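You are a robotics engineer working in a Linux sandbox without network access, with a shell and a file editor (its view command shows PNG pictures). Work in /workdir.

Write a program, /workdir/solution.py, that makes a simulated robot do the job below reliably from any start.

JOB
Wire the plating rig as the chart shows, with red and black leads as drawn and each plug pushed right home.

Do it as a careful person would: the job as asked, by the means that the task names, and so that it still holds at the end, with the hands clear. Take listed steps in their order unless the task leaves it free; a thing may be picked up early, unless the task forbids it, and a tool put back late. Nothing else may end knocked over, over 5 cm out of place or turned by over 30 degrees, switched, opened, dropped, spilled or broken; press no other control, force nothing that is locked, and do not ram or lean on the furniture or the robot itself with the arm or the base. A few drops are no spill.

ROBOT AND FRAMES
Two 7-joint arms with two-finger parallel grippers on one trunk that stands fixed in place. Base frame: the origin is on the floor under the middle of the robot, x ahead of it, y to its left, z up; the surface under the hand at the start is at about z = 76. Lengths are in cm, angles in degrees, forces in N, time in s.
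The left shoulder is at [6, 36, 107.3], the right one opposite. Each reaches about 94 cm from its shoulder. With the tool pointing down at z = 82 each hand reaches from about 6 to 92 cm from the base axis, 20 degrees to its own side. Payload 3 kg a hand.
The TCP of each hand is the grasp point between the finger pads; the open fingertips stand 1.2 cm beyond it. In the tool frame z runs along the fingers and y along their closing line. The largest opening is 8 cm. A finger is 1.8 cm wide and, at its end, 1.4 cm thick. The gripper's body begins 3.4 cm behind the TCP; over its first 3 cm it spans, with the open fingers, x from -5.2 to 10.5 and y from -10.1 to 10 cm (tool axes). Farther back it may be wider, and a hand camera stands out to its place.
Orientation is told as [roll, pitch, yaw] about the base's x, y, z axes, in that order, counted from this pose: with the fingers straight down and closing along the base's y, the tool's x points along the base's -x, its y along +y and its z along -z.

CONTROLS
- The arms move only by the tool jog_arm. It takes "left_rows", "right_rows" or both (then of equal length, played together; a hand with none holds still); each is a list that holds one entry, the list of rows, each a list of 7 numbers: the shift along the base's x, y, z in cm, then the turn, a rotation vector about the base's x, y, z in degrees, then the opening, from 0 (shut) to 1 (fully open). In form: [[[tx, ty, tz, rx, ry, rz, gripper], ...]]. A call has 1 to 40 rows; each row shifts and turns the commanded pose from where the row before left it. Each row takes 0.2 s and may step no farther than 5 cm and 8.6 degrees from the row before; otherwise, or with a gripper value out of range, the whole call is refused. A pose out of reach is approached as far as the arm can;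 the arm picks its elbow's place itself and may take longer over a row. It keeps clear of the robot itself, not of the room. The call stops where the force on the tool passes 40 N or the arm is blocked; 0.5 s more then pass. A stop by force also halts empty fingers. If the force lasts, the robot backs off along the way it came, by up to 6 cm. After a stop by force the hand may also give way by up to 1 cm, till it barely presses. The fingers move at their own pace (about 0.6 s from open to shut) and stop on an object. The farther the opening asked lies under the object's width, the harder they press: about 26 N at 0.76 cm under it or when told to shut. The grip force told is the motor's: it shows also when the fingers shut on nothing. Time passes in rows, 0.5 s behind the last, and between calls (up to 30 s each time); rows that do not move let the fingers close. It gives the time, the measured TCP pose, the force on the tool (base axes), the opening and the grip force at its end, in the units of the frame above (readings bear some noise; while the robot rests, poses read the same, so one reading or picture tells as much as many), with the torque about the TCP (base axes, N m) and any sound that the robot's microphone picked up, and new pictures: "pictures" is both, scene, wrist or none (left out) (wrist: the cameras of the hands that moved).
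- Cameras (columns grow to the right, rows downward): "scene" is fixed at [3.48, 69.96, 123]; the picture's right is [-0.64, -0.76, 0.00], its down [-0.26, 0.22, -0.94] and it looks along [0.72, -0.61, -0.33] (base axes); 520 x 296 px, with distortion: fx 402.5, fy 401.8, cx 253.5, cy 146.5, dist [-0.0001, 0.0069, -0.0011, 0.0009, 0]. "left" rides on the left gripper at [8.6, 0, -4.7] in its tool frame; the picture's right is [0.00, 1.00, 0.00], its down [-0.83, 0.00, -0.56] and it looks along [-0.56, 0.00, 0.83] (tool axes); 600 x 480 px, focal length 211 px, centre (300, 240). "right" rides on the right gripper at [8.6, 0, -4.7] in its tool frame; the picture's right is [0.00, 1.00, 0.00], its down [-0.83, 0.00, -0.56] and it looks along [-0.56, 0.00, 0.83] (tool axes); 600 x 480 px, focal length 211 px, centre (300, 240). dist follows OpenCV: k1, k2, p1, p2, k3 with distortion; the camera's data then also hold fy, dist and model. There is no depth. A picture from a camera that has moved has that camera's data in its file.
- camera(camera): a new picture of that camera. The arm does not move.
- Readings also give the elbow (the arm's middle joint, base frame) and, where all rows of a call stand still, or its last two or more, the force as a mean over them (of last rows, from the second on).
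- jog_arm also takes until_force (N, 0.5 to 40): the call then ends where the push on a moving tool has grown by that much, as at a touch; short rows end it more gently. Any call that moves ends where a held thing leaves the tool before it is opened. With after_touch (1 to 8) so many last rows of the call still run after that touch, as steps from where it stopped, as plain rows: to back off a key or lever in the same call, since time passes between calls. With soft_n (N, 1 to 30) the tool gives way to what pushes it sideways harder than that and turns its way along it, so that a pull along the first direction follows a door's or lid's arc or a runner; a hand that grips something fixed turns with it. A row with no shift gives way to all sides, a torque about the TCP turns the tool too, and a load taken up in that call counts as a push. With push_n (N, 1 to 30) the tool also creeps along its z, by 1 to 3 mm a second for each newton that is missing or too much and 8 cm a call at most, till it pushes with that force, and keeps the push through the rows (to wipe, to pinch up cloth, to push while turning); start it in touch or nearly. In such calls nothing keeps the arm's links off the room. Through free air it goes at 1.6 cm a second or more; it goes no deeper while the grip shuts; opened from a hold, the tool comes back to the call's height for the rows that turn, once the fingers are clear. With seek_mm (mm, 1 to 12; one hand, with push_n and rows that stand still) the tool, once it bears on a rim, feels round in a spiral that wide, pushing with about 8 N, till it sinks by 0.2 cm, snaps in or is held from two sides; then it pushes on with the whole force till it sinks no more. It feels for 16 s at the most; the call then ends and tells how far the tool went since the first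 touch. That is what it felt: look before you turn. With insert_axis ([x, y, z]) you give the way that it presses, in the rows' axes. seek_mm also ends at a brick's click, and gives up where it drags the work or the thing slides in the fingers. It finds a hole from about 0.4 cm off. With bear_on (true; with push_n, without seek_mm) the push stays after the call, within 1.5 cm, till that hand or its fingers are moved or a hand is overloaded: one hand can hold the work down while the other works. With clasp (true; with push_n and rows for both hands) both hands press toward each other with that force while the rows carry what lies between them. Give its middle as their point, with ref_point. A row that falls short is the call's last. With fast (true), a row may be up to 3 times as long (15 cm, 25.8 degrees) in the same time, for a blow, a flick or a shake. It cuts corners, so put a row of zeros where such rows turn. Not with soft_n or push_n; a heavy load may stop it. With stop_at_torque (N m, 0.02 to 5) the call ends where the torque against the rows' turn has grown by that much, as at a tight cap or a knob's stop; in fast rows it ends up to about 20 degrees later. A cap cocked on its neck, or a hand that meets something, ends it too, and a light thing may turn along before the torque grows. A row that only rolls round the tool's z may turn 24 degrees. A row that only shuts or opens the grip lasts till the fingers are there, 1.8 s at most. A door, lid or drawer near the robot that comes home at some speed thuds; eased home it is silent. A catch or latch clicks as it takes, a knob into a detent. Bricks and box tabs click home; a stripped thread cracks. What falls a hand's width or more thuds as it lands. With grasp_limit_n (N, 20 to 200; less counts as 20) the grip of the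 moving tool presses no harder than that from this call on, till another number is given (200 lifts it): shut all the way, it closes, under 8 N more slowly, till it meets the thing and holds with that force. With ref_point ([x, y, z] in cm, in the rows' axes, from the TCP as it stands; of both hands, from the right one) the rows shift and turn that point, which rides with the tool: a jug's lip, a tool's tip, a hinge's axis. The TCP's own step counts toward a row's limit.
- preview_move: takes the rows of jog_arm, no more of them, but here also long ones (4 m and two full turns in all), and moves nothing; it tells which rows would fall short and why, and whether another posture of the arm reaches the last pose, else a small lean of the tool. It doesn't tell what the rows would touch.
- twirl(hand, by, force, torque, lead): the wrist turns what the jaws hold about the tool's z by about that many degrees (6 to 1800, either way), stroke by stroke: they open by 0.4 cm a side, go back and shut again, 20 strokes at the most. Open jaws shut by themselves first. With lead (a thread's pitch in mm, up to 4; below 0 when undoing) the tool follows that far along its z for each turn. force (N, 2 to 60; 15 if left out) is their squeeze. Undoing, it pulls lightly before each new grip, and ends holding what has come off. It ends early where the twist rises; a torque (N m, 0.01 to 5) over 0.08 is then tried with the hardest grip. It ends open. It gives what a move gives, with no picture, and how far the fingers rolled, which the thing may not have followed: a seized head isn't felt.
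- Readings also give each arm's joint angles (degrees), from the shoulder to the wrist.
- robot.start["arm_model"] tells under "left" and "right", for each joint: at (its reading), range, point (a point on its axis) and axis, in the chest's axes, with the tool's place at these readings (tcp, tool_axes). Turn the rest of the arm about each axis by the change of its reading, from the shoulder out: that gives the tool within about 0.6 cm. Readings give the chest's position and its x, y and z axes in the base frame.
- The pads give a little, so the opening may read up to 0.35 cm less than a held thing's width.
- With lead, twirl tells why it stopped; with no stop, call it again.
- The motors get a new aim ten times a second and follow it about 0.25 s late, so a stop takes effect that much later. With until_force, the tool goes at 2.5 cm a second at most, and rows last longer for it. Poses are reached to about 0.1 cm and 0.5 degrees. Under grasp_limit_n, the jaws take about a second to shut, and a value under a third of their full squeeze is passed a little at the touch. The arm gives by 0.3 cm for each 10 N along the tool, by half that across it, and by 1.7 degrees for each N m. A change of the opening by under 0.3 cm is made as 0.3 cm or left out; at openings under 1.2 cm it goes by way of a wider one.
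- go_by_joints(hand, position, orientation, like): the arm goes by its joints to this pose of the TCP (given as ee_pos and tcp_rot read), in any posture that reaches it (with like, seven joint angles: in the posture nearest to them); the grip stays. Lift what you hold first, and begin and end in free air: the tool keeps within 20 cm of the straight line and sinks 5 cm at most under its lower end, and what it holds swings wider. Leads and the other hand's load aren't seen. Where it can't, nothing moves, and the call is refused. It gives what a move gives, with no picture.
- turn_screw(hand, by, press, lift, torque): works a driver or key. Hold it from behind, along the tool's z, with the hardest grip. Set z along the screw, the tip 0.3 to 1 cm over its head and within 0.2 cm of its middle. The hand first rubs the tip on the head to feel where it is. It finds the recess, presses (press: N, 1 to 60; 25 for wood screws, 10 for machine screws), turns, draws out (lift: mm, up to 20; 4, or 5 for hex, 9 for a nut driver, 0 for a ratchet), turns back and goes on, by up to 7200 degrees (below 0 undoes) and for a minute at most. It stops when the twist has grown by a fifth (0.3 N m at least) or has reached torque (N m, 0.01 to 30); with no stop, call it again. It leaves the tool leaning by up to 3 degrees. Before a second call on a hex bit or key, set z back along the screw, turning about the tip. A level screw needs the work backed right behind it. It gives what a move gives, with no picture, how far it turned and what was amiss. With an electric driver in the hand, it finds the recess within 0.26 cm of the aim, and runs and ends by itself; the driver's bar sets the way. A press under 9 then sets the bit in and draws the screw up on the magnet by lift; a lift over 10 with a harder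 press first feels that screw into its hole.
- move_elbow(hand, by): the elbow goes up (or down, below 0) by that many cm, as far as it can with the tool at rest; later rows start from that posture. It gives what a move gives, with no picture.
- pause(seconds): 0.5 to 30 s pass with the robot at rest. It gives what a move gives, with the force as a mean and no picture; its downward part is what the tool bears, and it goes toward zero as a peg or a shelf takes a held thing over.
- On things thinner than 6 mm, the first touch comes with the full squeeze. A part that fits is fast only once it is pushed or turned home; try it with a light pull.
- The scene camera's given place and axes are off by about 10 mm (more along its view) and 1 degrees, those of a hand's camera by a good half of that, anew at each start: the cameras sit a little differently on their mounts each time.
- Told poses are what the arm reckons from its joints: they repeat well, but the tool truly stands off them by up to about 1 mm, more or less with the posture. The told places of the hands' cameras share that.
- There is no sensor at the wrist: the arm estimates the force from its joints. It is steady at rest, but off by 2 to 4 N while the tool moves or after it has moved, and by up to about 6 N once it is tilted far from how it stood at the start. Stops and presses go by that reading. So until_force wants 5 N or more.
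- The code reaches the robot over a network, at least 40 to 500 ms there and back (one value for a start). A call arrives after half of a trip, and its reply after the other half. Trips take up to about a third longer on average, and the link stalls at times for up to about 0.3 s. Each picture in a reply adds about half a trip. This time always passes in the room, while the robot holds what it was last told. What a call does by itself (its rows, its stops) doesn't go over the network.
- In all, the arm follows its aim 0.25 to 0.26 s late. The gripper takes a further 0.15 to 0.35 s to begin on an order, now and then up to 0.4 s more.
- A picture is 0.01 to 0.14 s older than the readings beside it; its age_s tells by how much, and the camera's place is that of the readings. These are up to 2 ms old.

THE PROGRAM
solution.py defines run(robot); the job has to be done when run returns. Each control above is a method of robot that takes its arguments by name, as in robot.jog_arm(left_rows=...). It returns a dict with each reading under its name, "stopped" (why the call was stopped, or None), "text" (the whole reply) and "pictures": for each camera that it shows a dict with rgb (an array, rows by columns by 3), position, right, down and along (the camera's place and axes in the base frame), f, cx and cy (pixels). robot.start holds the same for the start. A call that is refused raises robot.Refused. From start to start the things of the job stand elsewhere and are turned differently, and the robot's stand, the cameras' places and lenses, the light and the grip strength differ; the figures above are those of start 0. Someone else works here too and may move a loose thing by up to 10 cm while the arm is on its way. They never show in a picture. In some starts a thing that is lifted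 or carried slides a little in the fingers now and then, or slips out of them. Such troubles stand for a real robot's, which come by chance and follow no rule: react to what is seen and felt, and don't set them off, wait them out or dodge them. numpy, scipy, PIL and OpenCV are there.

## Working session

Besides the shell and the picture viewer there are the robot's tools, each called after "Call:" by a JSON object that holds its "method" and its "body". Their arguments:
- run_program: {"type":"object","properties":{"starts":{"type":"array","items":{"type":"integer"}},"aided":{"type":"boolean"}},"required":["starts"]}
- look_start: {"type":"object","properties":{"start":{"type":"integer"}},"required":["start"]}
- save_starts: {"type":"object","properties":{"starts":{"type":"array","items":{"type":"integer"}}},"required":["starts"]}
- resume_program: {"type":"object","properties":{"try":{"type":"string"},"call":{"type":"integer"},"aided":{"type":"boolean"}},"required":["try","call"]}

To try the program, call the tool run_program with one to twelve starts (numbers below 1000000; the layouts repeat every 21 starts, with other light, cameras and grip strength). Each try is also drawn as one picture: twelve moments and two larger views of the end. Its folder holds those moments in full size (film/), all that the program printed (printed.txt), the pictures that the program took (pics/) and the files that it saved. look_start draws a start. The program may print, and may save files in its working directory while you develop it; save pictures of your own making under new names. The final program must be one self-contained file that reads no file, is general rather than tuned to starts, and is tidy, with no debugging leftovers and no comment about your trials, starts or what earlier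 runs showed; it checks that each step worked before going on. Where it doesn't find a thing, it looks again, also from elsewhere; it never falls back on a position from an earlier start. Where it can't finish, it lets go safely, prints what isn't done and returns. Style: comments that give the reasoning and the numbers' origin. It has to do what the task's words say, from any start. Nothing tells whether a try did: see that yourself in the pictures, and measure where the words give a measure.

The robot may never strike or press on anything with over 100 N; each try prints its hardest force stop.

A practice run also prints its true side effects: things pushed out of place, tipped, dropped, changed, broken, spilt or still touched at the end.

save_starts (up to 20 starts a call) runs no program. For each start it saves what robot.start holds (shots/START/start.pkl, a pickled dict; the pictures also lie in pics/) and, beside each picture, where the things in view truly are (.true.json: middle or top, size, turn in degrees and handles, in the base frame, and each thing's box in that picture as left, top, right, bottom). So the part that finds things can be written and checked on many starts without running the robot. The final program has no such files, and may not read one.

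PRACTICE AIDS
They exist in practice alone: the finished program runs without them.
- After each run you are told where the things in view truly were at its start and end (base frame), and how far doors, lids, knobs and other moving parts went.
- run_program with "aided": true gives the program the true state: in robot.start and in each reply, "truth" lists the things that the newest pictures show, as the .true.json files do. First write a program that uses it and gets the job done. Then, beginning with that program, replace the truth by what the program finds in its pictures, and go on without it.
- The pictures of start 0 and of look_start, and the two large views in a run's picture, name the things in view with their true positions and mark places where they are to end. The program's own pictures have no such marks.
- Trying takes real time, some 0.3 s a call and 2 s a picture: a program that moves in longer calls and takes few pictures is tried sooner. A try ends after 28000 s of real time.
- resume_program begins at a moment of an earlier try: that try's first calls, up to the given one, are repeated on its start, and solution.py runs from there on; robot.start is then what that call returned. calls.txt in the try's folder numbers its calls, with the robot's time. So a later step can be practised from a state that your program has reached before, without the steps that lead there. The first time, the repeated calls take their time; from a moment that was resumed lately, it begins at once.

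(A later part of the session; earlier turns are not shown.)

View /workdir/dev/a.png

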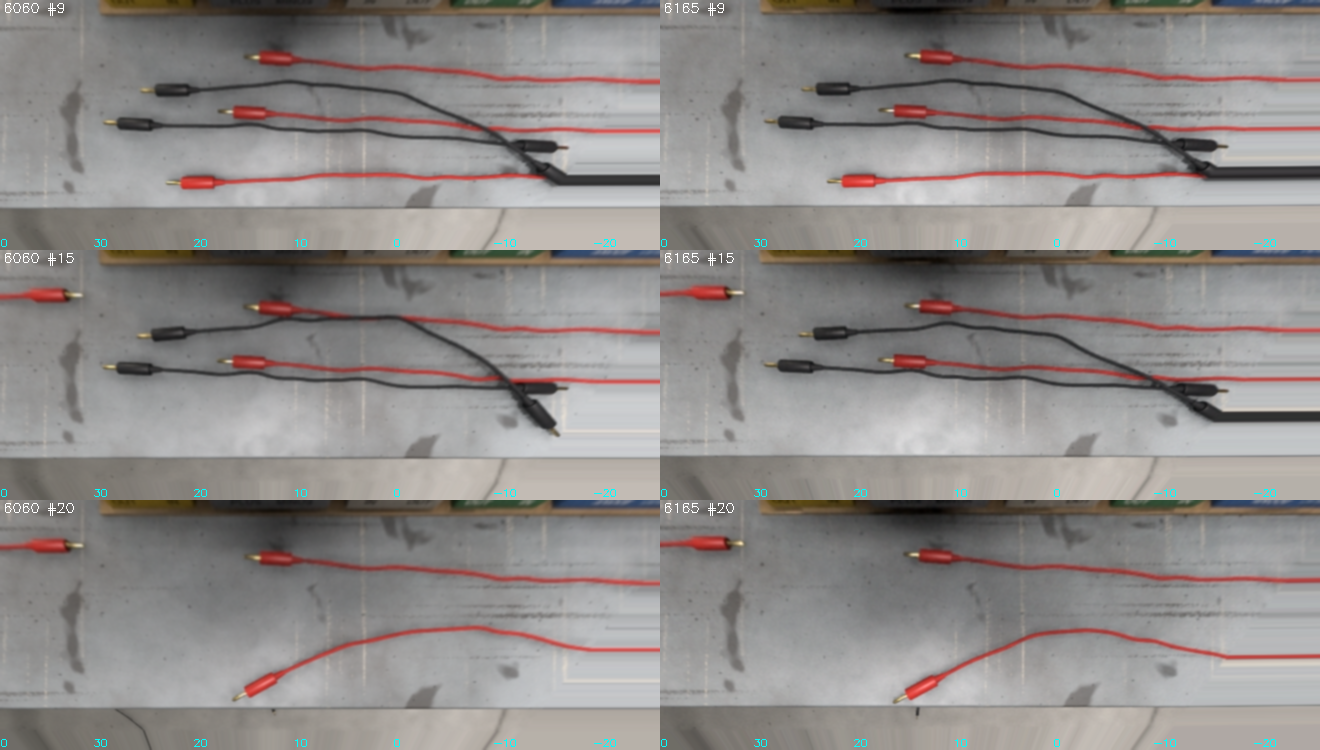

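```bash
cd /workdir; ls; wc -l src/*.py; cat src/p3_leads.py
```

```text
dev
final_v5.py
pics
runs
shots
solution.py
src
src_v1
src_v2
src_v3
src_v4
src_v5
src_v6
start0
   94 src/p0_head.py
  208 src/p1_hand.py
  141 src/p2_rig.py
  264 src/p3_leads.py
   85 src/p4_grips.py
  676 src/p5_job.py
 1468 total

# --------------------------------------------------------------------------------------------
# Seeing loose leads

PLUG_SCORE = 0.82       # about half of a perfect fit, which scores 1.6
SEATED_EDGE = -3.08     # where the rear edge of a plug's body is seen when it is right home


class Plug:
    """A plug that lies on the bench: its colour, middle, and the way its pin points."""

    def __init__(self, colour, middle, yaw, score):
        self.colour, self.middle, self.yaw, self.score = colour, middle, wrap(yaw), score
        self.view = None        # the BenchView that shows it

    def at(self, along):
        return self.middle + along * heading(self.yaw)

    def __str__(self):
        return f"{self.colour} plug at ({self.middle[0]:.1f}, {self.middle[1]:.1f})"


def plug_probes(middle, yaws, eye):
    """Named groups of points in and around plugs' outlines as seen from `eye`, for each yaw."""
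    axis = heading(yaws)[:, None]
    view = unit(middle - eye)
    side = unit(np.cross(axis, view))
    # Seen at a slant, the body's round end faces reach out along its axis by this much.
    bulge = (PLUG_RADIUS * np.abs(axis @ view)[..., None]
             / np.sqrt(1 - (axis @ view) ** 2)[..., None])

    def points(alongs, asides, stretch=0.0):
        along, aside = (g.reshape(1, -1, 1) for g in np.meshgrid(alongs, asides))
        return middle + (along + stretch * bulge) * axis + aside * side

    inner, outer = (-0.42, 0.0, 0.42), 0.95
    return {"rear": points((-1.65, -1.2, -0.7), inner), "front": points((0.0, 0.55, 1.05), inner),
            "left": points(np.linspace(-1.6, 1.0, 6), (outer,)),
            "right": points(np.linspace(-1.6, 1.0, 6), (-outer,)),
            "ahead": points((1.6, 2.0), (-0.5, 0.5), 0.65),
            "behind": points((-2.2, -2.6), (-0.62, 0.62), -0.3),
            "cord": points((-2.3, -2.8, -3.4, -4.0), (0.0,)),
            "pin": points((1.9, 2.2, 2.5), (0.0,), 0.3),
            "beyond": points((3.5, 4.0, 4.5), (0.0,))}


class BenchView:
    """A picture laid flat on the bench, as maps of red plastic, black plastic and brass."""

    HEIGHT = 0.4                # between a cord's axis and a plug's

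    def __init__(self, picture, bounds, cell):
        self.eye, self.cell = picture.eye, cell
        (x0, x1), (y0, y1) = bounds
        self.corner = np.array([x0, y0])
        grid = np.stack(np.meshgrid(np.arange(x0, x1, cell), np.arange(y0, y1, cell),
                                    [self.HEIGHT], indexing="ij"), -1)[:, :, 0]
        rgb, visible = picture.sample(grid)
        rig = [(x, y, z) for x in (-0.4, 8.0) for y in (-30, 30) for z in (0.0, 10.2)]
        behind_rig = np.zeros(picture.rgb.shape[:2], np.float32)
        outline = np.clip(picture.project(np.array(rig)), -3e4, 3e4)
        cv2.fillConvexPoly(behind_rig, cv2.convexHull(np.int32(outline)), 1)
        hidden = (pick(behind_rig, picture.project(grid)) > 0) & (grid[..., 0] > -0.6)
        self.visible = np.float32(visible & ~hidden & (grid[..., 0] > BENCH_EDGE))
        # The bare bench is grey, which takes out the camera's colour cast.
        bare = rgb[self.visible > 0]
        cast = np.median(bare / (bare.mean(-1, keepdims=True) + 1), 0) if len(bare) else 1.0
        rgb = self.rgb = cv2.GaussianBlur(np.float32(rgb / cast), (0, 0), 0.08 / cell)
        red = np.clip((redness(rgb) - 0.08) / 0.36, 0, 1)
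        # Black is judged against the bench close by, so that broad shadows drop out.
        value = rgb.max(-1)
        disc = cv2.getStructuringElement(cv2.MORPH_ELLIPSE, (int(3.0 / cell) | 1,) * 2)
        bench = cv2.morphologyEx(cv2.GaussianBlur(value * self.visible, (0, 0), 0.2 / cell),
                                 cv2.MORPH_CLOSE, disc)
        black = np.clip((0.85 - value / (bench + 1)) / 0.38, 0, 1) * (1 - red)
        brass = np.clip((np.minimum(rgb[..., 0], rgb[..., 1]) - rgb[..., 2])
                        / (value + 12) / 0.2, 0, 1)
        self.maps = {"red": red * self.visible, "black": black * self.visible,
                     "brass": brass * self.visible}
        # The red's strength, against the strongest red close by.
        chroma = (rgb[..., 0] - rgb[..., 1:].mean(-1)) * (self.maps["red"] > 0.2)
        self.red_strength = chroma / (cv2.dilate(chroma, disc) + 1)

    def cells(self, points):
        """The map's (column, row) at which places in space appear."""
        flat = self.eye + (points - self.eye) * ((self.HEIGHT - self.eye[2])
                                                 / (points[..., 2:] - self.eye[2]))
        return ((flat[..., :2] - self.corner) / self.cell)[..., ::-1]

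    def read(self, image, points):
        return pick(image, self.cells(points).reshape(len(points), -1, 2),
                    outside=0).reshape(points.shape[:-1])

    def fit_plug(self, colour, middle, yaws, reach, spacing):
        """The best-fitting plug within `reach` of a place."""
        steps = np.arange(-reach, reach + 1e-6, spacing)
        shifts = np.stack(np.meshgrid(steps, steps, [0.0]), -1).reshape(-1, 3)
        probes = plug_probes(middle, yaws, self.eye)

        def mean(name, image=self.maps[colour]):
            places = self.cells(probes[name])[None] + shifts[:, None, None, 1::-1] / self.cell
            return pick(image, places.reshape(len(shifts), -1, 2),
                        outside=0).reshape(places.shape[:-1]).mean(-1)

        # A thick body that ends where it should, with a brass pin ahead and a cord behind.
        # Stains, and cords that lie side by side, lose by what lies around them.
        rear, front = mean("rear"), mean("front")
        score = (0.4 * np.minimum(rear, front) + 0.2 * rear + 0.4 * front + 0.1 * mean("cord")
                 - 0.15 * (mean("left") + mean("right") + mean("beyond")) - 0.5 * mean("ahead")
                 - 0.25 * (mean("behind") + mean("pin")) + 0.5 * mean("pin", self.maps["brass"]))
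        i, j = np.unravel_index(score.argmax(), score.shape)
        return Plug(colour, middle + shifts[i], yaws[j], score[i, j])

    def refine(self, plug):
        return self.fit_plug(plug.colour, plug.middle, plug.yaw + np.arange(-12.0, 13.0, 2.0),
                             0.48, 0.06)

    def plugs(self, filled):
        """Every loose plug in view; `filled` are the sockets that hold one already."""
        found = []
        for colour in ("red", "black"):
            thick = cv2.GaussianBlur(self.maps[colour], (0, 0), 0.5 / self.cell)
            block = round(1.5 / self.cell)
            near = cv2.dilate(thick, np.ones((block, block)))[::block, ::block]
            for index in np.argwhere(near > 0.5):
                place = np.array([*(self.corner + index * block * self.cell), PLUG_RADIUS])
                plug = self.fit_plug(colour, place, np.arange(0.0, 360.0, 10.0), 0.75, 0.25)
                if plug.score > 0.55:
                    found.append(self.refine(plug))
        for socket in filled:
            seated = self.cells(SOCKETS[socket] + [[-1.0, 0, 0], [-3.0, 0, 0]])
            found = [plug for plug in found if self.cell * np.linalg.norm(
                seated - self.cells(plug.middle), axis=1).min() > 1.8]
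        for plug in found:
            plug.view = self
        return distinct([plug for plug in found if plug.score > PLUG_SCORE and self.read(
            self.visible, np.array([[plug.at(BODY_REAR), plug.at(1.8)]])).min() > 0.5])

    def clutter(self, place, yaw, alongs, asides):
        """0 to 1: how much of a cord or plug lies on a patch of the bench."""
        along, aside = (g[..., None] for g in np.meshgrid(alongs, asides))
        points = np.array([*place[:2], 0.3]) + along * heading(yaw) + aside * heading(yaw + 90)
        # Stains on the bench reach about half way to black.
        found = np.maximum(self.read(self.maps["red"], points) * 2 - 0.4,
                           self.read(self.maps["black"], points) * 2.5 - 1.0)
        return np.sort(np.clip(found, 0, 1), axis=None)[-len(alongs):].mean()

    def at_edge(self, colour):
        """0 to 1: how surely a lead of a colour crosses the last centimetre of the bench."""
        first, last = (round((BENCH_EDGE + x - self.corner[0]) / self.cell) for x in (0.25, 1.0))
        return self.maps[colour][first:last].max(1).min()

    def trace(self, colour, start, yaw, length):
        """Follow a cord in steps of 1 cm, keeping the 500 best guesses.

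        Yields, after each step, the guesses' paths, headings and costs.  A step over bare
        bench costs 1, one out of sight 0.6, and sharp bends cost extra.
        """
        turns = np.array([-20.0, -11.0, -5.0, 0.0, 5.0, 11.0, 20.0])
        image = self.maps[colour] + 0.4 * (1 - self.visible)
        paths, yaws, costs = np.array([[start]]), np.array([yaw]), np.zeros(1)
        for _ in range(length):
            yaws = (yaws[:, None] + turns).ravel()
            parents = np.repeat(np.arange(len(paths)), len(turns))
            ends = paths[parents, -1] + heading(yaws)
            seen = self.read(image, np.stack([ends, ends - 0.5 * heading(yaws)], 1)).mean(1)
            costs = (costs[:, None] + 0.4 * (turns / 20) ** 2).ravel() + 1 - seen
            order = costs.argsort()
            states = np.round(np.c_[ends[order, :2] / 0.25, yaws[order] / 8])
            best = order[np.sort(np.unique(states, axis=0, return_index=True)[1])[:500]]
            paths = np.concatenate([paths[parents[best]], ends[best, None]], 1)
            yaws, costs = yaws[best], costs[best]
            yield paths, yaws, costs

    def cord(self, plug, length):
        """Points 1 cm apart along a loose plug's cord, from the plug's tail on."""
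        start = np.array([*plug.at(PLUG_TAIL)[:2], CORD_RADIUS])
        *_, (paths, _, _) = self.trace(plug.colour, start, plug.yaw + 180, length)
        return paths[0]

    def covered(self, plug):
        """Whether a lead of the other colour lies on top of a plug's cord.

        At a crossing the red keeps most of its strength if it is on top, and else loses most.
        """
        cord = np.vstack([[*plug.at(BODY_REAR)[:2], CORD_RADIUS], self.cord(plug, 30)])
        steps = np.diff(cord, axis=0)[:, None]
        middle = cord[:-1, None] + np.arange(0, 1, 0.125)[:, None] * steps
        aside = np.linspace(-0.48, 0.48, 13)[:, None] * np.cross([0, 0, 1], unit(steps))
        strip = (middle[:, :, None] + aside[:, None]).reshape(-1, 13, 3)
        red = self.read(self.red_strength, strip) > 0.45
        if plug.colour == "red":
            gaps = ~red.any(1) & (self.read(self.visible, strip).min(1) > 0.99)
            return bool(np.any(gaps & (self.read(self.maps["black"], strip).max(1) > 0.5)))
        _, pieces = cv2.connectedComponents(np.uint8(red))
        return bool(np.intersect1d(pieces[:, 0], pieces[:, -1]).any())

    def slant(self, plug):
        """How far a plug's cord strays across the strip.  Such a lead was dropped on the others."""
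        return np.ptp(np.r_[self.cord(plug, 28)[:, 0], plug.middle[0]])

    def other_end(self, socket, plugs):
        """Which of the loose plugs hangs on the cord that comes out of a socket, or None."""
        tail = SOCKETS[socket] + [PLUG_TAIL - BODY_FRONT, 0, 0]
        start = np.array([*(self.corner + self.cells(tail)[::-1] * self.cell), self.HEIGHT])
        colour = SOCKET_COLOURS[socket]
        best, best_cost = None, 0.85
        steps = self.trace(colour, start, 180.0, round(CORD_LENGTH) + 6)
        for length, (paths, yaws, costs) in enumerate(steps, 1):
            for plug in (plug for plug in plugs if plug.colour == colour):
                miss = np.linalg.norm((paths[:, -1] - plug.at(PLUG_TAIL))[:, :2], axis=1)
                cost = (costs + 2 * miss + np.abs(wrap(yaws - plug.yaw)) / 15).min()
                # The cord's raised end looks up to 4 cm longer or shorter than it is.
                cost = cost / length + 0.05 * max(abs(length - CORD_LENGTH) - 4, 0)
                if cost < best_cost:
                    best, best_cost = plug, cost
        return best


def left_hand(plug):
    """Whether a loose plug is the left-hand one of its lead."""
    return plug.yaw > 10 and plug.view.cord(plug, 20)[-1, 1] < plug.middle[1] + 4


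def distinct(plugs):
    """Keep the best fit of each plug that was found more than once."""
    kept = []
    for plug in sorted(plugs, key=lambda plug: -plug.score):
        def same(other):
            apart = other.at(-0.3) - plug.at(-0.3)
            along = abs(apart @ heading(other.yaw))
            return (along < 3.0 and apart @ apart - along ** 2 < 0.9 ** 2
                    or np.linalg.norm(other.at(2.2) - plug.at(2.2)) < 0.9)
        if not any(same(other) for other in kept):
            kept.append(plug)
    return kept


def gap_at(picture, socket):
    """How far the plug in a socket stands out from home, or None if the socket holds none.

    The measure is the rear edge of the plug's body, seen from above against the bench.
    """
    cell = 0.04
    along, aside = np.arange(-6.0, -1.2, cell), np.arange(-40, 41)[:, None, None] * cell
    view = unit(SOCKETS[socket] + [-3.2, 0, 0] - picture.eye)
    side = unit(np.cross([1.0, 0, 0], view))
    # At a slant the outline ends at the far rim of the body's end face.
    depth = 0.6 * np.sign(view[0]) * unit(view * [0, 1, 1])
    rgb, _ = picture.sample(SOCKETS[socket] + depth + along[:, None] * [1, 0, 0] + aside * side)
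    shade = 2 * redness(rgb) if SOCKET_COLOURS[socket] == "red" else -np.log(rgb.mean(-1) + 8)
    shade = cv2.GaussianBlur(shade, (0, 0), 0.05 / cell)
    # First the body's middle line, from a stretch that it covers however deep its pin is in.
    across = shade[:, (along > -2.9) & (along < -2.0)].mean(1)
    inner, outer, rows = round(0.5 / cell), round(0.85 / cell), np.arange(30, 51)
    contrast = sum(across[rows + k * inner] - across[rows + k * outer] for k in (-1, 1)) / 2
    middle = rows[contrast.argmax()]
    # Then the place where both of its flanks begin.  An empty socket has no contrast in either.
    flanks, near = shade[[middle - inner, middle + inner]], round(0.2 / cell)
    steps = (flanks[:, 2 * near:] - flanks[:, :-2 * near]) * (along[near:-near] < -2.6)
    edge = steps.mean(0).argmax()
    if contrast.max() < 0.2 or steps[:, edge].min() < 0.1:
        return None
    return SEATED_EDGE - along[near + edge]
```

```bash
cd /workdir; cat src/p5_job.py
```

```text
# --------------------------------------------------------------------------------------------
# The job

# The chart's five leads, as the sockets that they join; the right-hand one is plugged first.
CHART = [(9, 7), (8, 5), (6, 3), (4, 0), (2, 1)]
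# The lanes, as where a lead's left plug is laid.  They leave room for a finger between them,
# and end in steps, so that no two plugs lie side by side.
LANES = [(-15.0, 86.0), (-11.2, 82.5), (-7.4, 79.0), (-3.6, 75.5)]
LEAD_SPAN = CORD_LENGTH - 2 * PLUG_TAIL     # between the plugs' middles of a straight lead
TOW_Z = 34.5            # held this high, a lead touches the bench with its far pin's tip alone
HOIST_Z = 40.5          # and held this high, it hangs 2 cm clear of the bench
# How a towed lead is lowered, as (cm still to go, height): its far plug is drawn on all the way.
TOW_DESCENT = [(28.0, TOW_Z), (21.0, 31.5), (15.0, 27.5), (9.5, 22.5), (4.5, 15.5), (1.5, CARRY_Z)]
WORK_X = -11.2          # the nearest to the rig that the hand fits at any yaw, with 6 mm to spare
SNAG_FORCE = 13.0       # above the force reading's drift, and under the pull that drags the rig
HOME_GAP = 0.17         # over the cameras' 1.2 mm error, well under where the socket's spring bites
# Three ways to hold a camera over a socket, each with stances for less and less reach.
SOCKET_STANCES = [[(x, 7.4, 13, 60, 0) for x in (-2, -4.5, -7)],
                  [(x, 0, 14, 0, 0) for x in (1, -1, -4, -6)],
                  [(x, -7.4, 13, -60, 0) for x in (-2, -4.5, -7, -9)]]
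BENCH_HEIGHT = 76.0     # as told; only where the search begins


class Job:
    def __init__(self, robot):
        self.robot, self.frame = robot, Frame()
        self.left, self.right = self.hands = [Hand(robot, side, self.frame)
                                              for side in ("left", "right")]
        self.filled = set()     # sockets that were seen to hold a plug
        self.snapped = set()    # those of them in which it was heard to snap home
        self.misses = []        # places where a try at a plug has failed
        self.raked = []         # (a plug's place, the y at which its cord was hooked)
        self.laid = None        # where the plug in work was just laid down
        self.used_lanes = []    # lanes that hold a lead
        self.labels = None      # set once the cameras are calibrated

    # ---- Getting about and looking

    def rise(self, hand):
        """Lift an empty hand above the rig.  A plugged-in cord that hangs on it is shed first."""
        low = hand.pose
        if low[2] > FLY_Z - 0.5:
            return
        for opening in (FULL_OPENING, 0.0, FULL_OPENING / 2):
            if not hand.move(at_height(low, FLY_Z), touch=SNAG_FORCE if self.filled else None):
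                return
            hand.move(at_height(low, max(low[2], 2.0)), step=2.0)
            hand.grip(opening)
        raise Trouble(f"a cord hangs on the {hand.side} hand")

    def park(self, hand):
        """Lift a hand and take it out to its own side, away from the bench."""
        self.rise(hand)
        rest = np.array([*self.frame.from_base(np.array([48.0, 52.0 * hand.sign, 108.0])), 0, 0])
        if np.linalg.norm(hand.pose[:3] - rest[:3]) > 3:
            hand.move(at_height(hand.pose, max(hand.pose[2], FLY_Z + 3)), rest)
        if hand.twisted:
            hand.untwist()

    def fly(self, hand, pose, opening=PICK_OPENING):
        """Take an empty hand to a pose by a way above the rig, with the other one parked."""
        self.park(self.right if hand is self.left else self.left)
        if hand.twisted:
            self.park(hand)
        self.rise(hand)
        way = [at_height(pose, FLY_Z)] if pose[2] < FLY_Z - 0.5 else []
        hand.move(*way, pose, opening=opening)

    def look_from(self, y, *stances):
        """A picture from the first stance near y that the nearer hand, or else the other, reaches.

        A stance is a left hand's pose with its y counted from there; the right hand mirrors it.
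        """
        for hand in sorted(self.hands, key=lambda hand: abs(hand.pose[1] - y) + hand.pose[2]):
            for stance in stances:
                pose = np.array(stance) * [1, hand.sign, 1, hand.sign, 1] + [0, y, 0, 0, 0]
                if hand.reach_margin(pose) > 1.0:
                    self.fly(hand, pose)
                    picture = hand.look()
                    if not self.labels.follow(picture):
                        self.locate_rig_again()
                        raise Trouble("the rig was not where it had been")
                    return picture
        raise Trouble("no hand reaches the place to look from")

    def survey(self, y, attempt=0):
        """The bench for 30 cm on both sides of y; later attempts look from elsewhere."""
        y += (0, 7, -7)[attempt % 3]
        z = (22.0, 27.0)[attempt // 3 % 2]
        picture = self.look_from(y, (-7, 0, z, 0, 0), (-10, 0, z, 0, 0), (-13, 0, z, 0, 5))
        return BenchView(picture, ((BENCH_EDGE - 1, 9), (y - 40, y + 40)), 0.125)

    def loose_plugs(self, views):
        """The plugs in these views, each from the one that shows it best."""
        plugs = [plug for view in views for plug in view.plugs(self.filled)]
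        plugs.sort(key=lambda plug: abs(plug.middle[1] - plug.view.eye[1]) / 50 - plug.score)
        return [plug for i, plug in enumerate(plugs) if not any(
            other.view is not plug.view and other.colour == plug.colour
            and np.linalg.norm(other.middle - plug.middle) < 1.5 for other in plugs[:i])]

    def missed(self, plug):
        """How many tries have failed where this plug lies."""
        return sum(np.linalg.norm(place - plug.middle) < 2.5 for place in self.misses)

    def trouble_with(self, plug):
        """A rating of how hard a plug will be to take, in cm of detour that it is worth.

        Lifting a lead from under another one throws that about, so it is the last resort.
        """
        return (2 * crowding(plug) + 25 * plug.view.covered(plug) + 30 * max(1.05 - plug.score, 0)
                + 5 * self.missed(plug))

    # ---- Setting up

    def locate_rig(self):
        """Find the rig in the first pictures, or else from other places; returns the pictures."""
        pictures = [Picture(hand, self.robot.start["pictures"][hand.side]) for hand in self.hands]
        # Where to look next, as the left hand's (x, y, z, lean) in the base frame.
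        for elsewhere in [(58, 18, 104, 0), (52, 30, 112, 10), (60, 26, 100, 5), None]:
            found = find_rig(pictures, BENCH_HEIGHT)
            if found:
                self.frame.place(*found)
                for search in (4.0, 2.0, 1.0):
                    sightings = [(picture, find_sockets(picture, search)) for picture in pictures]
                    if sum(len(sockets) for _, sockets in sightings) < 4:
                        break
                    adjust(self.frame, self.hands, sightings)
                else:
                    return pictures
            if elsewhere:
                x, y, z, lean = elsewhere
                self.frame.place(np.zeros(3), 0.0)
                for hand in self.hands:
                    hand.mount = np.zeros(7)
                    hand.move([x, y * hand.sign, z, 0, lean])
                pictures = [hand.look() for hand in self.hands]
        raise Trouble("the rig is not to be seen")

    def locate_rig_again(self):
        """Find a rig that has been moved.  Its sockets may be full, so go by the lettering."""
        pictures = []
        for hand in self.hands:
            self.fly(hand, np.array([-18.0, 14.0 * hand.sign, 27.0, 0, 0]))
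            pictures.append(hand.look())
        found = find_rig(pictures, self.frame.origin[2])
        if found:
            self.frame.place(*found)
            for picture in 3 * pictures:
                self.labels.follow(picture)

    def calibrate(self):
        """Fix the rig and the cameras' seats from views at different heights, yaws and leans."""
        pictures = self.locate_rig()
        sightings = [(picture, find_sockets(picture, 1.0)) for picture in pictures]
        for hand in (self.right, self.left):
            for x, y, z, yaw, lean in [(-10, 18, 22, 0, -10), (-11, 10, 14, 40, 0),
                                       (-9, 14, 9, 0, 20), (-10, 18, 15, -40, 0)]:
                self.fly(hand, np.array([x, y * hand.sign, z, yaw * hand.sign, lean]))
                pictures.append(hand.look())
                sightings.append((pictures[-1], find_sockets(pictures[-1], 2.0)))
                adjust(self.frame, self.hands, sightings)
        sightings = [(picture, find_sockets(picture, 0.6)) for picture in pictures]
        miss = adjust(self.frame, self.hands, sightings)
        count = sum(len(sockets) for _, sockets in sightings)
        if count < 20 or miss > 1.0:
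            raise Trouble("the cameras do not agree on where the sockets are")
        self.labels = Labels(pictures[2:])
        for hand in (self.right, self.left):
            self.feel_bench(hand)

    def feel_bench(self, hand):
        """The cameras give the bench's height to 2 mm; a grasp needs it to 1 mm."""
        for x, y in ((-12, 44), (-6, 48), (-16, 50)):
            pose = np.array([x, y * hand.sign, fingertip_drop(PLUG_LEAN), 0, PLUG_LEAN])
            self.fly(hand, pose + [0, 0, 1.8, 0, 0])
            touched = (hand.move(pose + [0, 0, 0.5, 0, 0], step=0.25, touch=6)
                       or hand.move(pose - [0, 0, 0.7, 0, 0], step=0.08, touch=6))
            error = hand.pose[2] - pose[2]
            self.rise(hand)
            if touched and abs(error) < 0.33:
                hand.height_error = error
                return

    # ---- Handling one plug

    def grips(self, middle, yaw):
        """The grips by which a plug lying there can be taken, the best for plugging in first."""
        found = []
        for lean, backwards in ((PLUG_LEAN, False), (0.0, False), (0.0, True)):
            for skew in (0.0, -15.0, 15.0):
                grips = [Grip(hand, lean, backwards, skew) for hand in self.hands]
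                pose = grips[0].taking_pose(middle, yaw)
                grips = [grip for grip in grips if grip.reaches(pose)]
                if grips and fits(pose, self.filled):
                    found += sorted(grips, key=lambda grip: -grip.hand.reach_margin(pose))
        return found

    def lower(self, hand, pose):
        """Go gently down to a pose; returns how far above it something is in the way."""
        hand.move(pose + [0, 0, 1.6, 0, 0], step=2.5)
        hand.move(pose, step=0.25, touch=6)
        return hand.pose[2] - pose[2]

    def look_closer(self, grip, plug):
        """The hand's pose for a grip, from a new picture taken right above it."""
        self.fly(grip.hand, at_height(grip.taking_pose(plug.middle, plug.yaw), FLY_Z))
        view = BenchView(grip.hand.look(), [(c - 8, c + 8) for c in plug.middle[:2]], 0.08)
        for seen in view.plugs(self.filled):
            apart = seen.middle - plug.middle
            if (seen.colour == plug.colour and abs(wrap(seen.yaw - plug.yaw)) < 25
                    and np.linalg.norm(apart) < 1.5 and abs(apart @ heading(plug.yaw + 90)) < 0.9):
                pose = grip.taking_pose(seen.middle, seen.yaw)
                if not fits(pose, self.filled, margin=0.2):
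                    raise Trouble(f"the {plug} lies too near the rig")
                return seen, pose
        raise Trouble(f"the {plug} is no longer there")

    def take(self, grip, plug):
        """Grasp a plug and lift it."""
        hand = grip.hand
        self.misses.append(plug.middle)
        for onward in (-0.9, 1.8, -0.9):
            plug, pose = self.look_closer(grip, plug)
            hand.move(at_height(pose, CARRY_Z))
            if self.lower(hand, pose) < 0.2:
                break
            # A finger stands on a neighbouring lead.  Opening under light pressure rolls it aside,
            # and an upright grip may as well go for the rear or the front of the plug's body.
            hand.shift(z=-0.12)
            hand.grip(PICK_OPENING + 3.0)
            hand.shift(z=2.0)
            if not grip.lean:
                grip.along += onward
        else:
            raise Trouble(f"there is no room for the fingers beside the {plug}")
        width = hand.grip(0.0)
        # The pads give by 1 to 2 mm.  A cord that is caught along with the plug adds 2 mm.
        if not 1.0 < width < 1.28:
            hand.grip(PICK_OPENING)
            raise Trouble(f"the fingers shut to {width} cm on the {plug}")
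        self.misses.pop()
        grip.rise = hand.pose[2] - PLUG_RADIUS
        self.carry(hand, at_height(hand.pose, CARRY_Z), step=2.0)

    def carry(self, hand, *poses, step=3.0):
        """Move a held plug, and check that it is still there and that its lead comes along."""
        caught = hand.move(*poses, step=step, turn=6.0, touch=SNAG_FORCE if self.filled else None)
        if hand.width < 0.8:
            raise Trouble("the plug slipped out of the fingers")
        if caught:
            raise Trouble("the lead is caught on something")

    def draw_to(self, grip, goal):
        """Carry a plug to above a pose.

        A lead that is pulled to the right comes out along its own line, so that it brushes no
        neighbour.  Its plug is turned only at the very end: the stiff cord bows out behind a
        turned plug, and would push the free end off the bench if that went on along the way.
        """
        hand, goal = grip.hand, at_height(goal, CARRY_Z)
        x, y, _, yaw, lean = hand.pose
        way = []
        if y > goal[1] + 4 and wrap(yaw + 180 * grip.backwards) < 0:
            if y > goal[1] + 24:
                way.append([x, goal[1] + 22, CARRY_Z, yaw, lean])
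            way.append([goal[0], goal[1] + 2, CARRY_Z, yaw, lean])
        self.carry(hand, *[pose for pose in way if hand.reach_margin(pose) > 0.5], goal)

    def put_down(self, hand, pose):
        self.carry(hand, pose + [0, 0, 1.5, 0, 0], step=2.5)
        hand.move(pose + [0, 0, 0.15, 0, 0], step=0.3, touch=6)
        hand.grip(PICK_OPENING)
        self.rise(hand)

    def ways_to_rake(self, plug):
        """Yields (cost, hand, pose, pull) for hooking the shut fingertips behind a plug's cord."""
        tried = [y for place, y in self.raked if np.linalg.norm(place - plug.middle) < 0.7]
        for back, point in enumerate(plug.view.cord(plug, 24)):
            if point[0] < WORK_X - 1.5:
                continue
            # The last of these sets the fingertips on top of the cord, for want of room behind it.
            for behind, drawback in ((2.0, 0.0), (1.6, 0.4), (1.25, 0.75), (0.3, 15.0)):
                tips = point + [behind, 0, 0]
                clutter = plug.view.clutter(tips, 90.0, np.linspace(-1.5, 1.5, 9),
                                            np.linspace(-0.95, 0.95, 11))
                cost = (10 * clutter + 0.4 * abs(back - 1) + drawback
                        + 8 * sum(abs(y - tips[1]) < 1.5 for y in tried))
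< truncated lines 290-369 >
...[2:]])
        for pose in (top, entry):
            while hand.reach_margin(pose) < 1 and pose[1] < 40:
                pose[1] += 1
        self.carry(hand, at_height(0.7 * hand.pose + 0.3 * top, 25.0), top, step=2.5)
        self.carry(hand, entry, step=1.0)
        self.robot.pause(seconds=2.0)
        for _ in range(3):
            if not self.overhangs(hand, plug.colour):
                break
            # Let go like this, the lead would slide off the bench.  Lift its far plug back on.
            high = np.array([-8.0, entry[1], HOIST_Z, *entry[3:]])
            while hand.reach_margin(high) < 1 and high[0] > -13:
                high[0] -= 1
            self.carry(hand, at_height(hand.pose, HOIST_Z), high, step=0.4)
            self.robot.pause(seconds=5.0)
            self.carry(hand, at_height(high, TOW_Z), step=0.4)
        way = [np.array([end[0], end[1] - to_go, z, end[3],
                         end[4] * (1 - to_go / TOW_DESCENT[0][0])]) for to_go, z in TOW_DESCENT]
        self.carry(hand, *way, step=1.2)

    def stow(self, heads, view):
        """Take one of the leads with these left plugs a step toward a lane that `view` shows free.

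        Blacks fill the lanes from the bench's edge and reds from the back, so a lead that strays
        onto its neighbour is mostly the one that is fetched first.
        """
        taken = {lane: (lane in self.used_lanes) + view.clutter(
            [lane[0], 55], 90.0, np.linspace(-8, 8, 17), np.linspace(-1.5, 1.5, 21))
            for lane in LANES}
        lanes = [lane for lane in LANES if taken[lane] < 0.8] or [min(LANES, key=taken.get)]

        def lane_for(plug):
            return min(lanes) if plug.colour == "black" else max(lanes)

        # First the lead that lies farthest from the rig or on top, and that needs no raking.
        plug = min(heads, key=lambda plug: plug.middle[0] + self.trouble_with(plug)
                   - 0.5 * plug.view.slant(plug)
                   + (0 if self.ways_to_lane(plug, lane_for(plug)) else 3))
        lane = lane_for(plug)
        ways = self.ways_to_lane(plug, lane)
        if not ways:
            self.rake(plug)
            return
        grip, end = max(ways, key=lambda way: (not way[0].skew, way[0].backwards))
        self.take(grip, plug)
        self.tow(self.left, plug, end)
        self.put_down(self.left, end)
        self.used_lanes.append(lane)
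        self.straighten(plug.colour, np.array([lane[0], end[1] - LEAD_SPAN, PLUG_RADIUS]))

    def straighten(self, colour, place):
        """Put the right-hand plug of a lead just stowed in its place, if it has strayed."""
        plugs = [plug for plug in self.survey(40).plugs(self.filled)
                 if plug.colour == colour and plug.yaw < 0]
        plug = min(plugs, key=lambda plug: abs(plug.middle[1] - place[1] - 0.5), default=None)
        if (plug is None or abs(plug.middle[1] - place[1]) > 6
                or abs(plug.middle[0] - place[0]) < 1.2):
            return
        for grip in sorted(self.grips(plug.middle, plug.yaw), key=lambda grip: grip.lean):
            pose = grip.pose(place, -90.0)
            if grip.reaches(pose) and fits(pose, self.filled):
                self.take(grip, plug)
                self.carry(grip.hand, at_height(pose, CARRY_Z))
                self.put_down(grip.hand, pose)
                return

    # ---- Making the connections

    def begin_lead(self, attempt):
        """One step toward the next connection: stow a lead that is in the way, or fetch one."""
        # The two connections on the right may be made in either order.
        sockets = [right for right, _ in CHART if right not in self.filled]
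        wanted = {SOCKET_COLOURS[k]: k
                  for k in (sockets[:2] if len(sockets) == len(CHART) else sockets[:1])}
        if self.laid is not None:
            plugs = [plug for plug in self.survey(self.laid[1]).plugs(self.filled)
                     if np.linalg.norm(plug.middle[:2] - self.laid) < 12]
        else:
            views = [self.survey(y, attempt) for y in (45.0, 14.0)]
            plugs = self.loose_plugs(views)
            heads = [plug for plug in plugs if plug.middle[1] < 60 and left_hand(plug)]
            if attempt < 9 and (len(heads) > 1 or any(plug.colour not in wanted for plug in heads)):
                self.stow(heads, views[0])
                return
            if heads or not self.filled:
                plugs = self.loose_plugs(views + [self.survey(-12.0, attempt)])
        plugs = [plug for plug in plugs
                 if plug.colour in wanted and (attempt >= 3 or not left_hand(plug))]
        if not plugs:
            self.laid = None
            raise Trouble(f"no loose {' or '.join(wanted)} lead is to be seen")
        # A lead in front of the rig goes first; of those in the lanes, the one nearest the middle.
        plug = min(plugs, key=lambda plug: self.trouble_with(plug) + 2 * crowding(plug)
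                   + 20 * left_hand(plug) + min(plug.middle[1], 24)
                   + 0.3 * abs(plug.middle[0] - WORK_X))
        self.used_lanes = [lane for lane in self.used_lanes
                           if plug.middle[1] < 24 or abs(lane[0] - plug.middle[0]) > 1.9]
        self.bring(plug, wanted[plug.colour], None)

    def far_end(self, socket, attempt):
        """The loose plug of the lead that is plugged into a socket."""
        colour = SOCKET_COLOURS[socket]
        last = all(self.filled & set(pair) for pair in CHART if SOCKET_COLOURS[pair[0]] == colour)
        for offset in (18.0, -12.0):
            view = self.survey(SOCKETS[socket, 1] + offset, attempt)
            plugs = [plug for plug in view.plugs(self.filled) if plug.colour == colour
                     and np.linalg.norm(plug.middle - SOCKETS[socket]) < CORD_LENGTH + 8]
            plug = view.other_end(socket, plugs)
            # With no other lead of its colour left, the cord need not be followed all the way.
            if plug or (last and plugs and plugs[0].score > 1.0):
                return plug or plugs[0]
        raise Trouble(f"the other end of the lead in {SOCKET_NAMES[socket]} is not to be seen")

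    def resting_place(self, grip, socket, anchor, keep_off):
        """Where to lay the held plug so that one of the hands can take it on to its socket.

        That is clear of the finished cords and the places to `keep_off`, and so that the lead lies
        nearly straight: a loose lead is pulled up to its socket, and one that hangs on an `anchor`
        socket away from that.
        """
        if anchor is None:
            side, ys = -1, SOCKETS[socket, 1] + np.arange(6, 42, 2)
        else:
            side, ys = 1, SOCKETS[anchor, 1] + np.array([30, 28, 32, 26, 24, 22])
        middles = [np.array([WORK_X, y, PLUG_RADIUS]) for y in ys]
        middles.sort(key=lambda middle:
                     2 * any(np.linalg.norm(middle - place) < 4 for place in keep_off)
                     + any(abs(middle[1] - SOCKETS[k, 1]) < 5 for k in self.filled))
        # The cord's spring may turn the plug a little when it is let go.
        for turns in ((0, -8, 12), (0,)):
            for middle in middles:
                for yaw in (75.0, 60.0, 90.0):
                    pose = grip.pose(middle, side * yaw)
                    if grip.reaches(pose) and fits(pose, self.filled) and all(
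                            any(other.serves(socket) for other in self.grips(middle, side * turned))
                            for turned in np.minimum(yaw + np.array(turns), 95)):
                        return pose
        return None

    def lay_down(self, grip, place):
        self.draw_to(grip, place)
        self.put_down(grip.hand, place)
        self.laid = place[:2]

    def push_home(self, grip, socket, beyond=0.4):
        """Push the held plug, whose pin is in the socket, toward a place `beyond` home, and let go.

        The socket's spring gives way at 20 to 24 N, 5 mm before the bottom.  A plug that is held
        askew binds there, and a harder push would only shove the rig; let go, it lines itself up.
        """
        hand = grip.hand
        if not hand.snapped:
            hand.thrust(grip.socket_pose(socket, -beyond)[0])
        hand.grip(PICK_OPENING)
        hand.move(hand.pose + [-1, 0, 3, 0, 0], at_height(hand.pose - [2, 0, 0, 0, 0], FLY_Z),
                  step=2.0)
        if hand.snapped:
            self.snapped.add(socket)

    def insert(self, grip, socket):
        """Bring the held plug's pin into a socket; returns whether it went in."""
        hand = grip.hand
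        before, home = grip.socket_pose(socket, PIN_LENGTH + 0.8), grip.socket_pose(socket, 0.0)
        self.draw_to(grip, before - [0.5, 0, 0, 0, 0])
        self.carry(hand, before, step=1.5)
        self.carry(hand, before)
        hand.snapped = False
        hand.move(home, step=0.25, touch=7)
        if home[0] - hand.pose[0] > PIN_LENGTH - 0.6 and hand.width > 0.8:
            hand.seek(5, 9)
        if home[0] - hand.pose[0] > PIN_LENGTH - 0.6 or hand.width < 0.8:
            self.carry(hand, before - [0.5, 0, 0, 0, 0], step=1.0)
            return False
        self.filled.add(socket)
        self.push_home(grip, socket)
        return True

    def gap(self, socket):
        """Look down on a socket: how far its plug stands out from home, or None for no plug.

        The hand's shadow can hide a black plug's outline, and a push may have shifted the rig.
        So it takes two looks from different sides to tell that a plug is not home.
        """
        seen = []
        for stances in SOCKET_STANCES + SOCKET_STANCES[:1]:
            gap = gap_at(self.look_from(SOCKETS[socket, 1], *stances), socket)
            if gap is not None and -HOME_GAP < gap < PIN_LENGTH - 0.2:
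                if gap < HOME_GAP or any(abs(gap - other) < 0.2 for other in seen):
                    return gap
                seen.append(gap)
        return min(seen, default=None)

    def check(self, socket):
        """Whether a socket holds a plug right home; one that stands out is pushed again."""
        for pushes, beyond in enumerate((0.4, 0.55, 0.7, 0.7, None)):
            gap = self.gap(socket)
            if gap is None:
                self.filled.discard(socket)
                self.snapped.discard(socket)
                return False
            # A plug that looks home but was not heard to snap gets one more push, to be sure.
            if gap < HOME_GAP and (pushes or socket in self.snapped):
                return True
            if beyond is None:
                return False
            grip = max((Grip(hand) for hand in self.hands),
                       key=lambda grip: grip.hand.reach_margin(grip.socket_pose(socket, 0)))
            pose = grip.socket_pose(socket, gap)
            self.fly(grip.hand, at_height(pose, FLY_Z))
            if self.lower(grip.hand, pose) > 0.3 or grip.hand.grip(0.0) < 0.8:
                print(f"trouble: the plug in {SOCKET_NAMES[socket]} could not be taken again")
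                grip.hand.grip(PICK_OPENING)
                continue
            grip.hand.snapped = False
            self.push_home(grip, socket, beyond)

    def bring(self, plug, socket, anchor):
        """Take a plug one step toward its socket: rake it, lay it down better, or plug it in."""
        grips = self.grips(plug.middle, plug.yaw)
        fresh = self.laid is not None and np.linalg.norm(self.laid - plug.middle[:2]) < 4
        self.laid = None
        if not fresh and (crowding(plug) > 0.6 or self.missed(plug)):
            grips.sort(key=lambda grip: grip.lean)
        else:
            grips.sort(key=lambda grip: not grip.serves(socket))
        keep_off = [other.middle for other in plug.view.plugs(self.filled)
                    if np.linalg.norm(other.middle - plug.middle) > 0.5]
        if fresh:       # laying it down in the same place again would be of no use
            keep_off.append(plug.middle)
        for grip in grips:
            place = self.resting_place(grip, socket, anchor, keep_off)
            if grip.serves(socket):
                self.take(grip, plug)
                if self.insert(grip, socket):
                    if self.check(socket):
                        print(f"a {plug.colour} plug is home in {SOCKET_NAMES[socket]}")
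                    return
                print("trouble: the pin did not find", SOCKET_NAMES[socket])
                if place is None:
                    raise Trouble("there is no good place to lay the plug down")
                self.carry(grip.hand, at_height(grip.hand.pose, CARRY_Z))
            elif place is None:
                continue
            else:
                self.take(grip, plug)
            self.lay_down(grip, place)
            return
        if grips:
            self.misses.append(plug.middle)
            raise Trouble(f"no hand can take the {plug} to {SOCKET_NAMES[socket]}")
        self.rake(plug)

    def wire(self):
        """Make the connections that are missing, one step after each look at the bench."""
        failures, steps = 0, 0
        while len(self.filled) < len(SOCKETS) and steps < (16 if self.filled else 32):
            before = len(self.filled)
            begun = [pair for pair in CHART if len(self.filled & set(pair)) == 1]
            try:
                if begun:
                    anchor, socket = sorted(begun[0], key=lambda socket: socket not in self.filled)
                    self.bring(self.far_end(anchor, failures), socket, anchor)
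                else:
                    self.begin_lead(failures)
            except Trouble as trouble:
                failures += 1
                self.recover(trouble)
            steps += 1
            if len(self.filled) > before:
                failures, steps, self.misses = 0, 0, []

    def inspect(self):
        """Look at every plug again; returns the sockets that hold none right home."""
        good = set()
        for socket in sorted(self.filled):
            try:
                if self.check(socket):
                    good.add(socket)
            except Trouble as trouble:
                self.recover(trouble)
        return sorted(set(range(len(SOCKETS))) - good)


def run(robot):
    job, wanting = Job(robot), range(len(SOCKETS))
    try:
        try:
            job.calibrate()
        except Trouble as trouble:
            job.recover(trouble)
            job.calibrate()
        for _ in range(3):
            job.wire()
            wanting = job.inspect()
            if not wanting:
                break
    except Trouble as trouble:
        job.recover(trouble)
    for hand in job.hands:
        try:
            job.park(hand)
        except Trouble as trouble:
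            job.recover(trouble)
    if wanting:
        print("not done: no plug is right home in", ", ".join(SOCKET_NAMES[k] for k in wanting))
    else:
        print("done: all five leads are plugged in as the chart shows")
```

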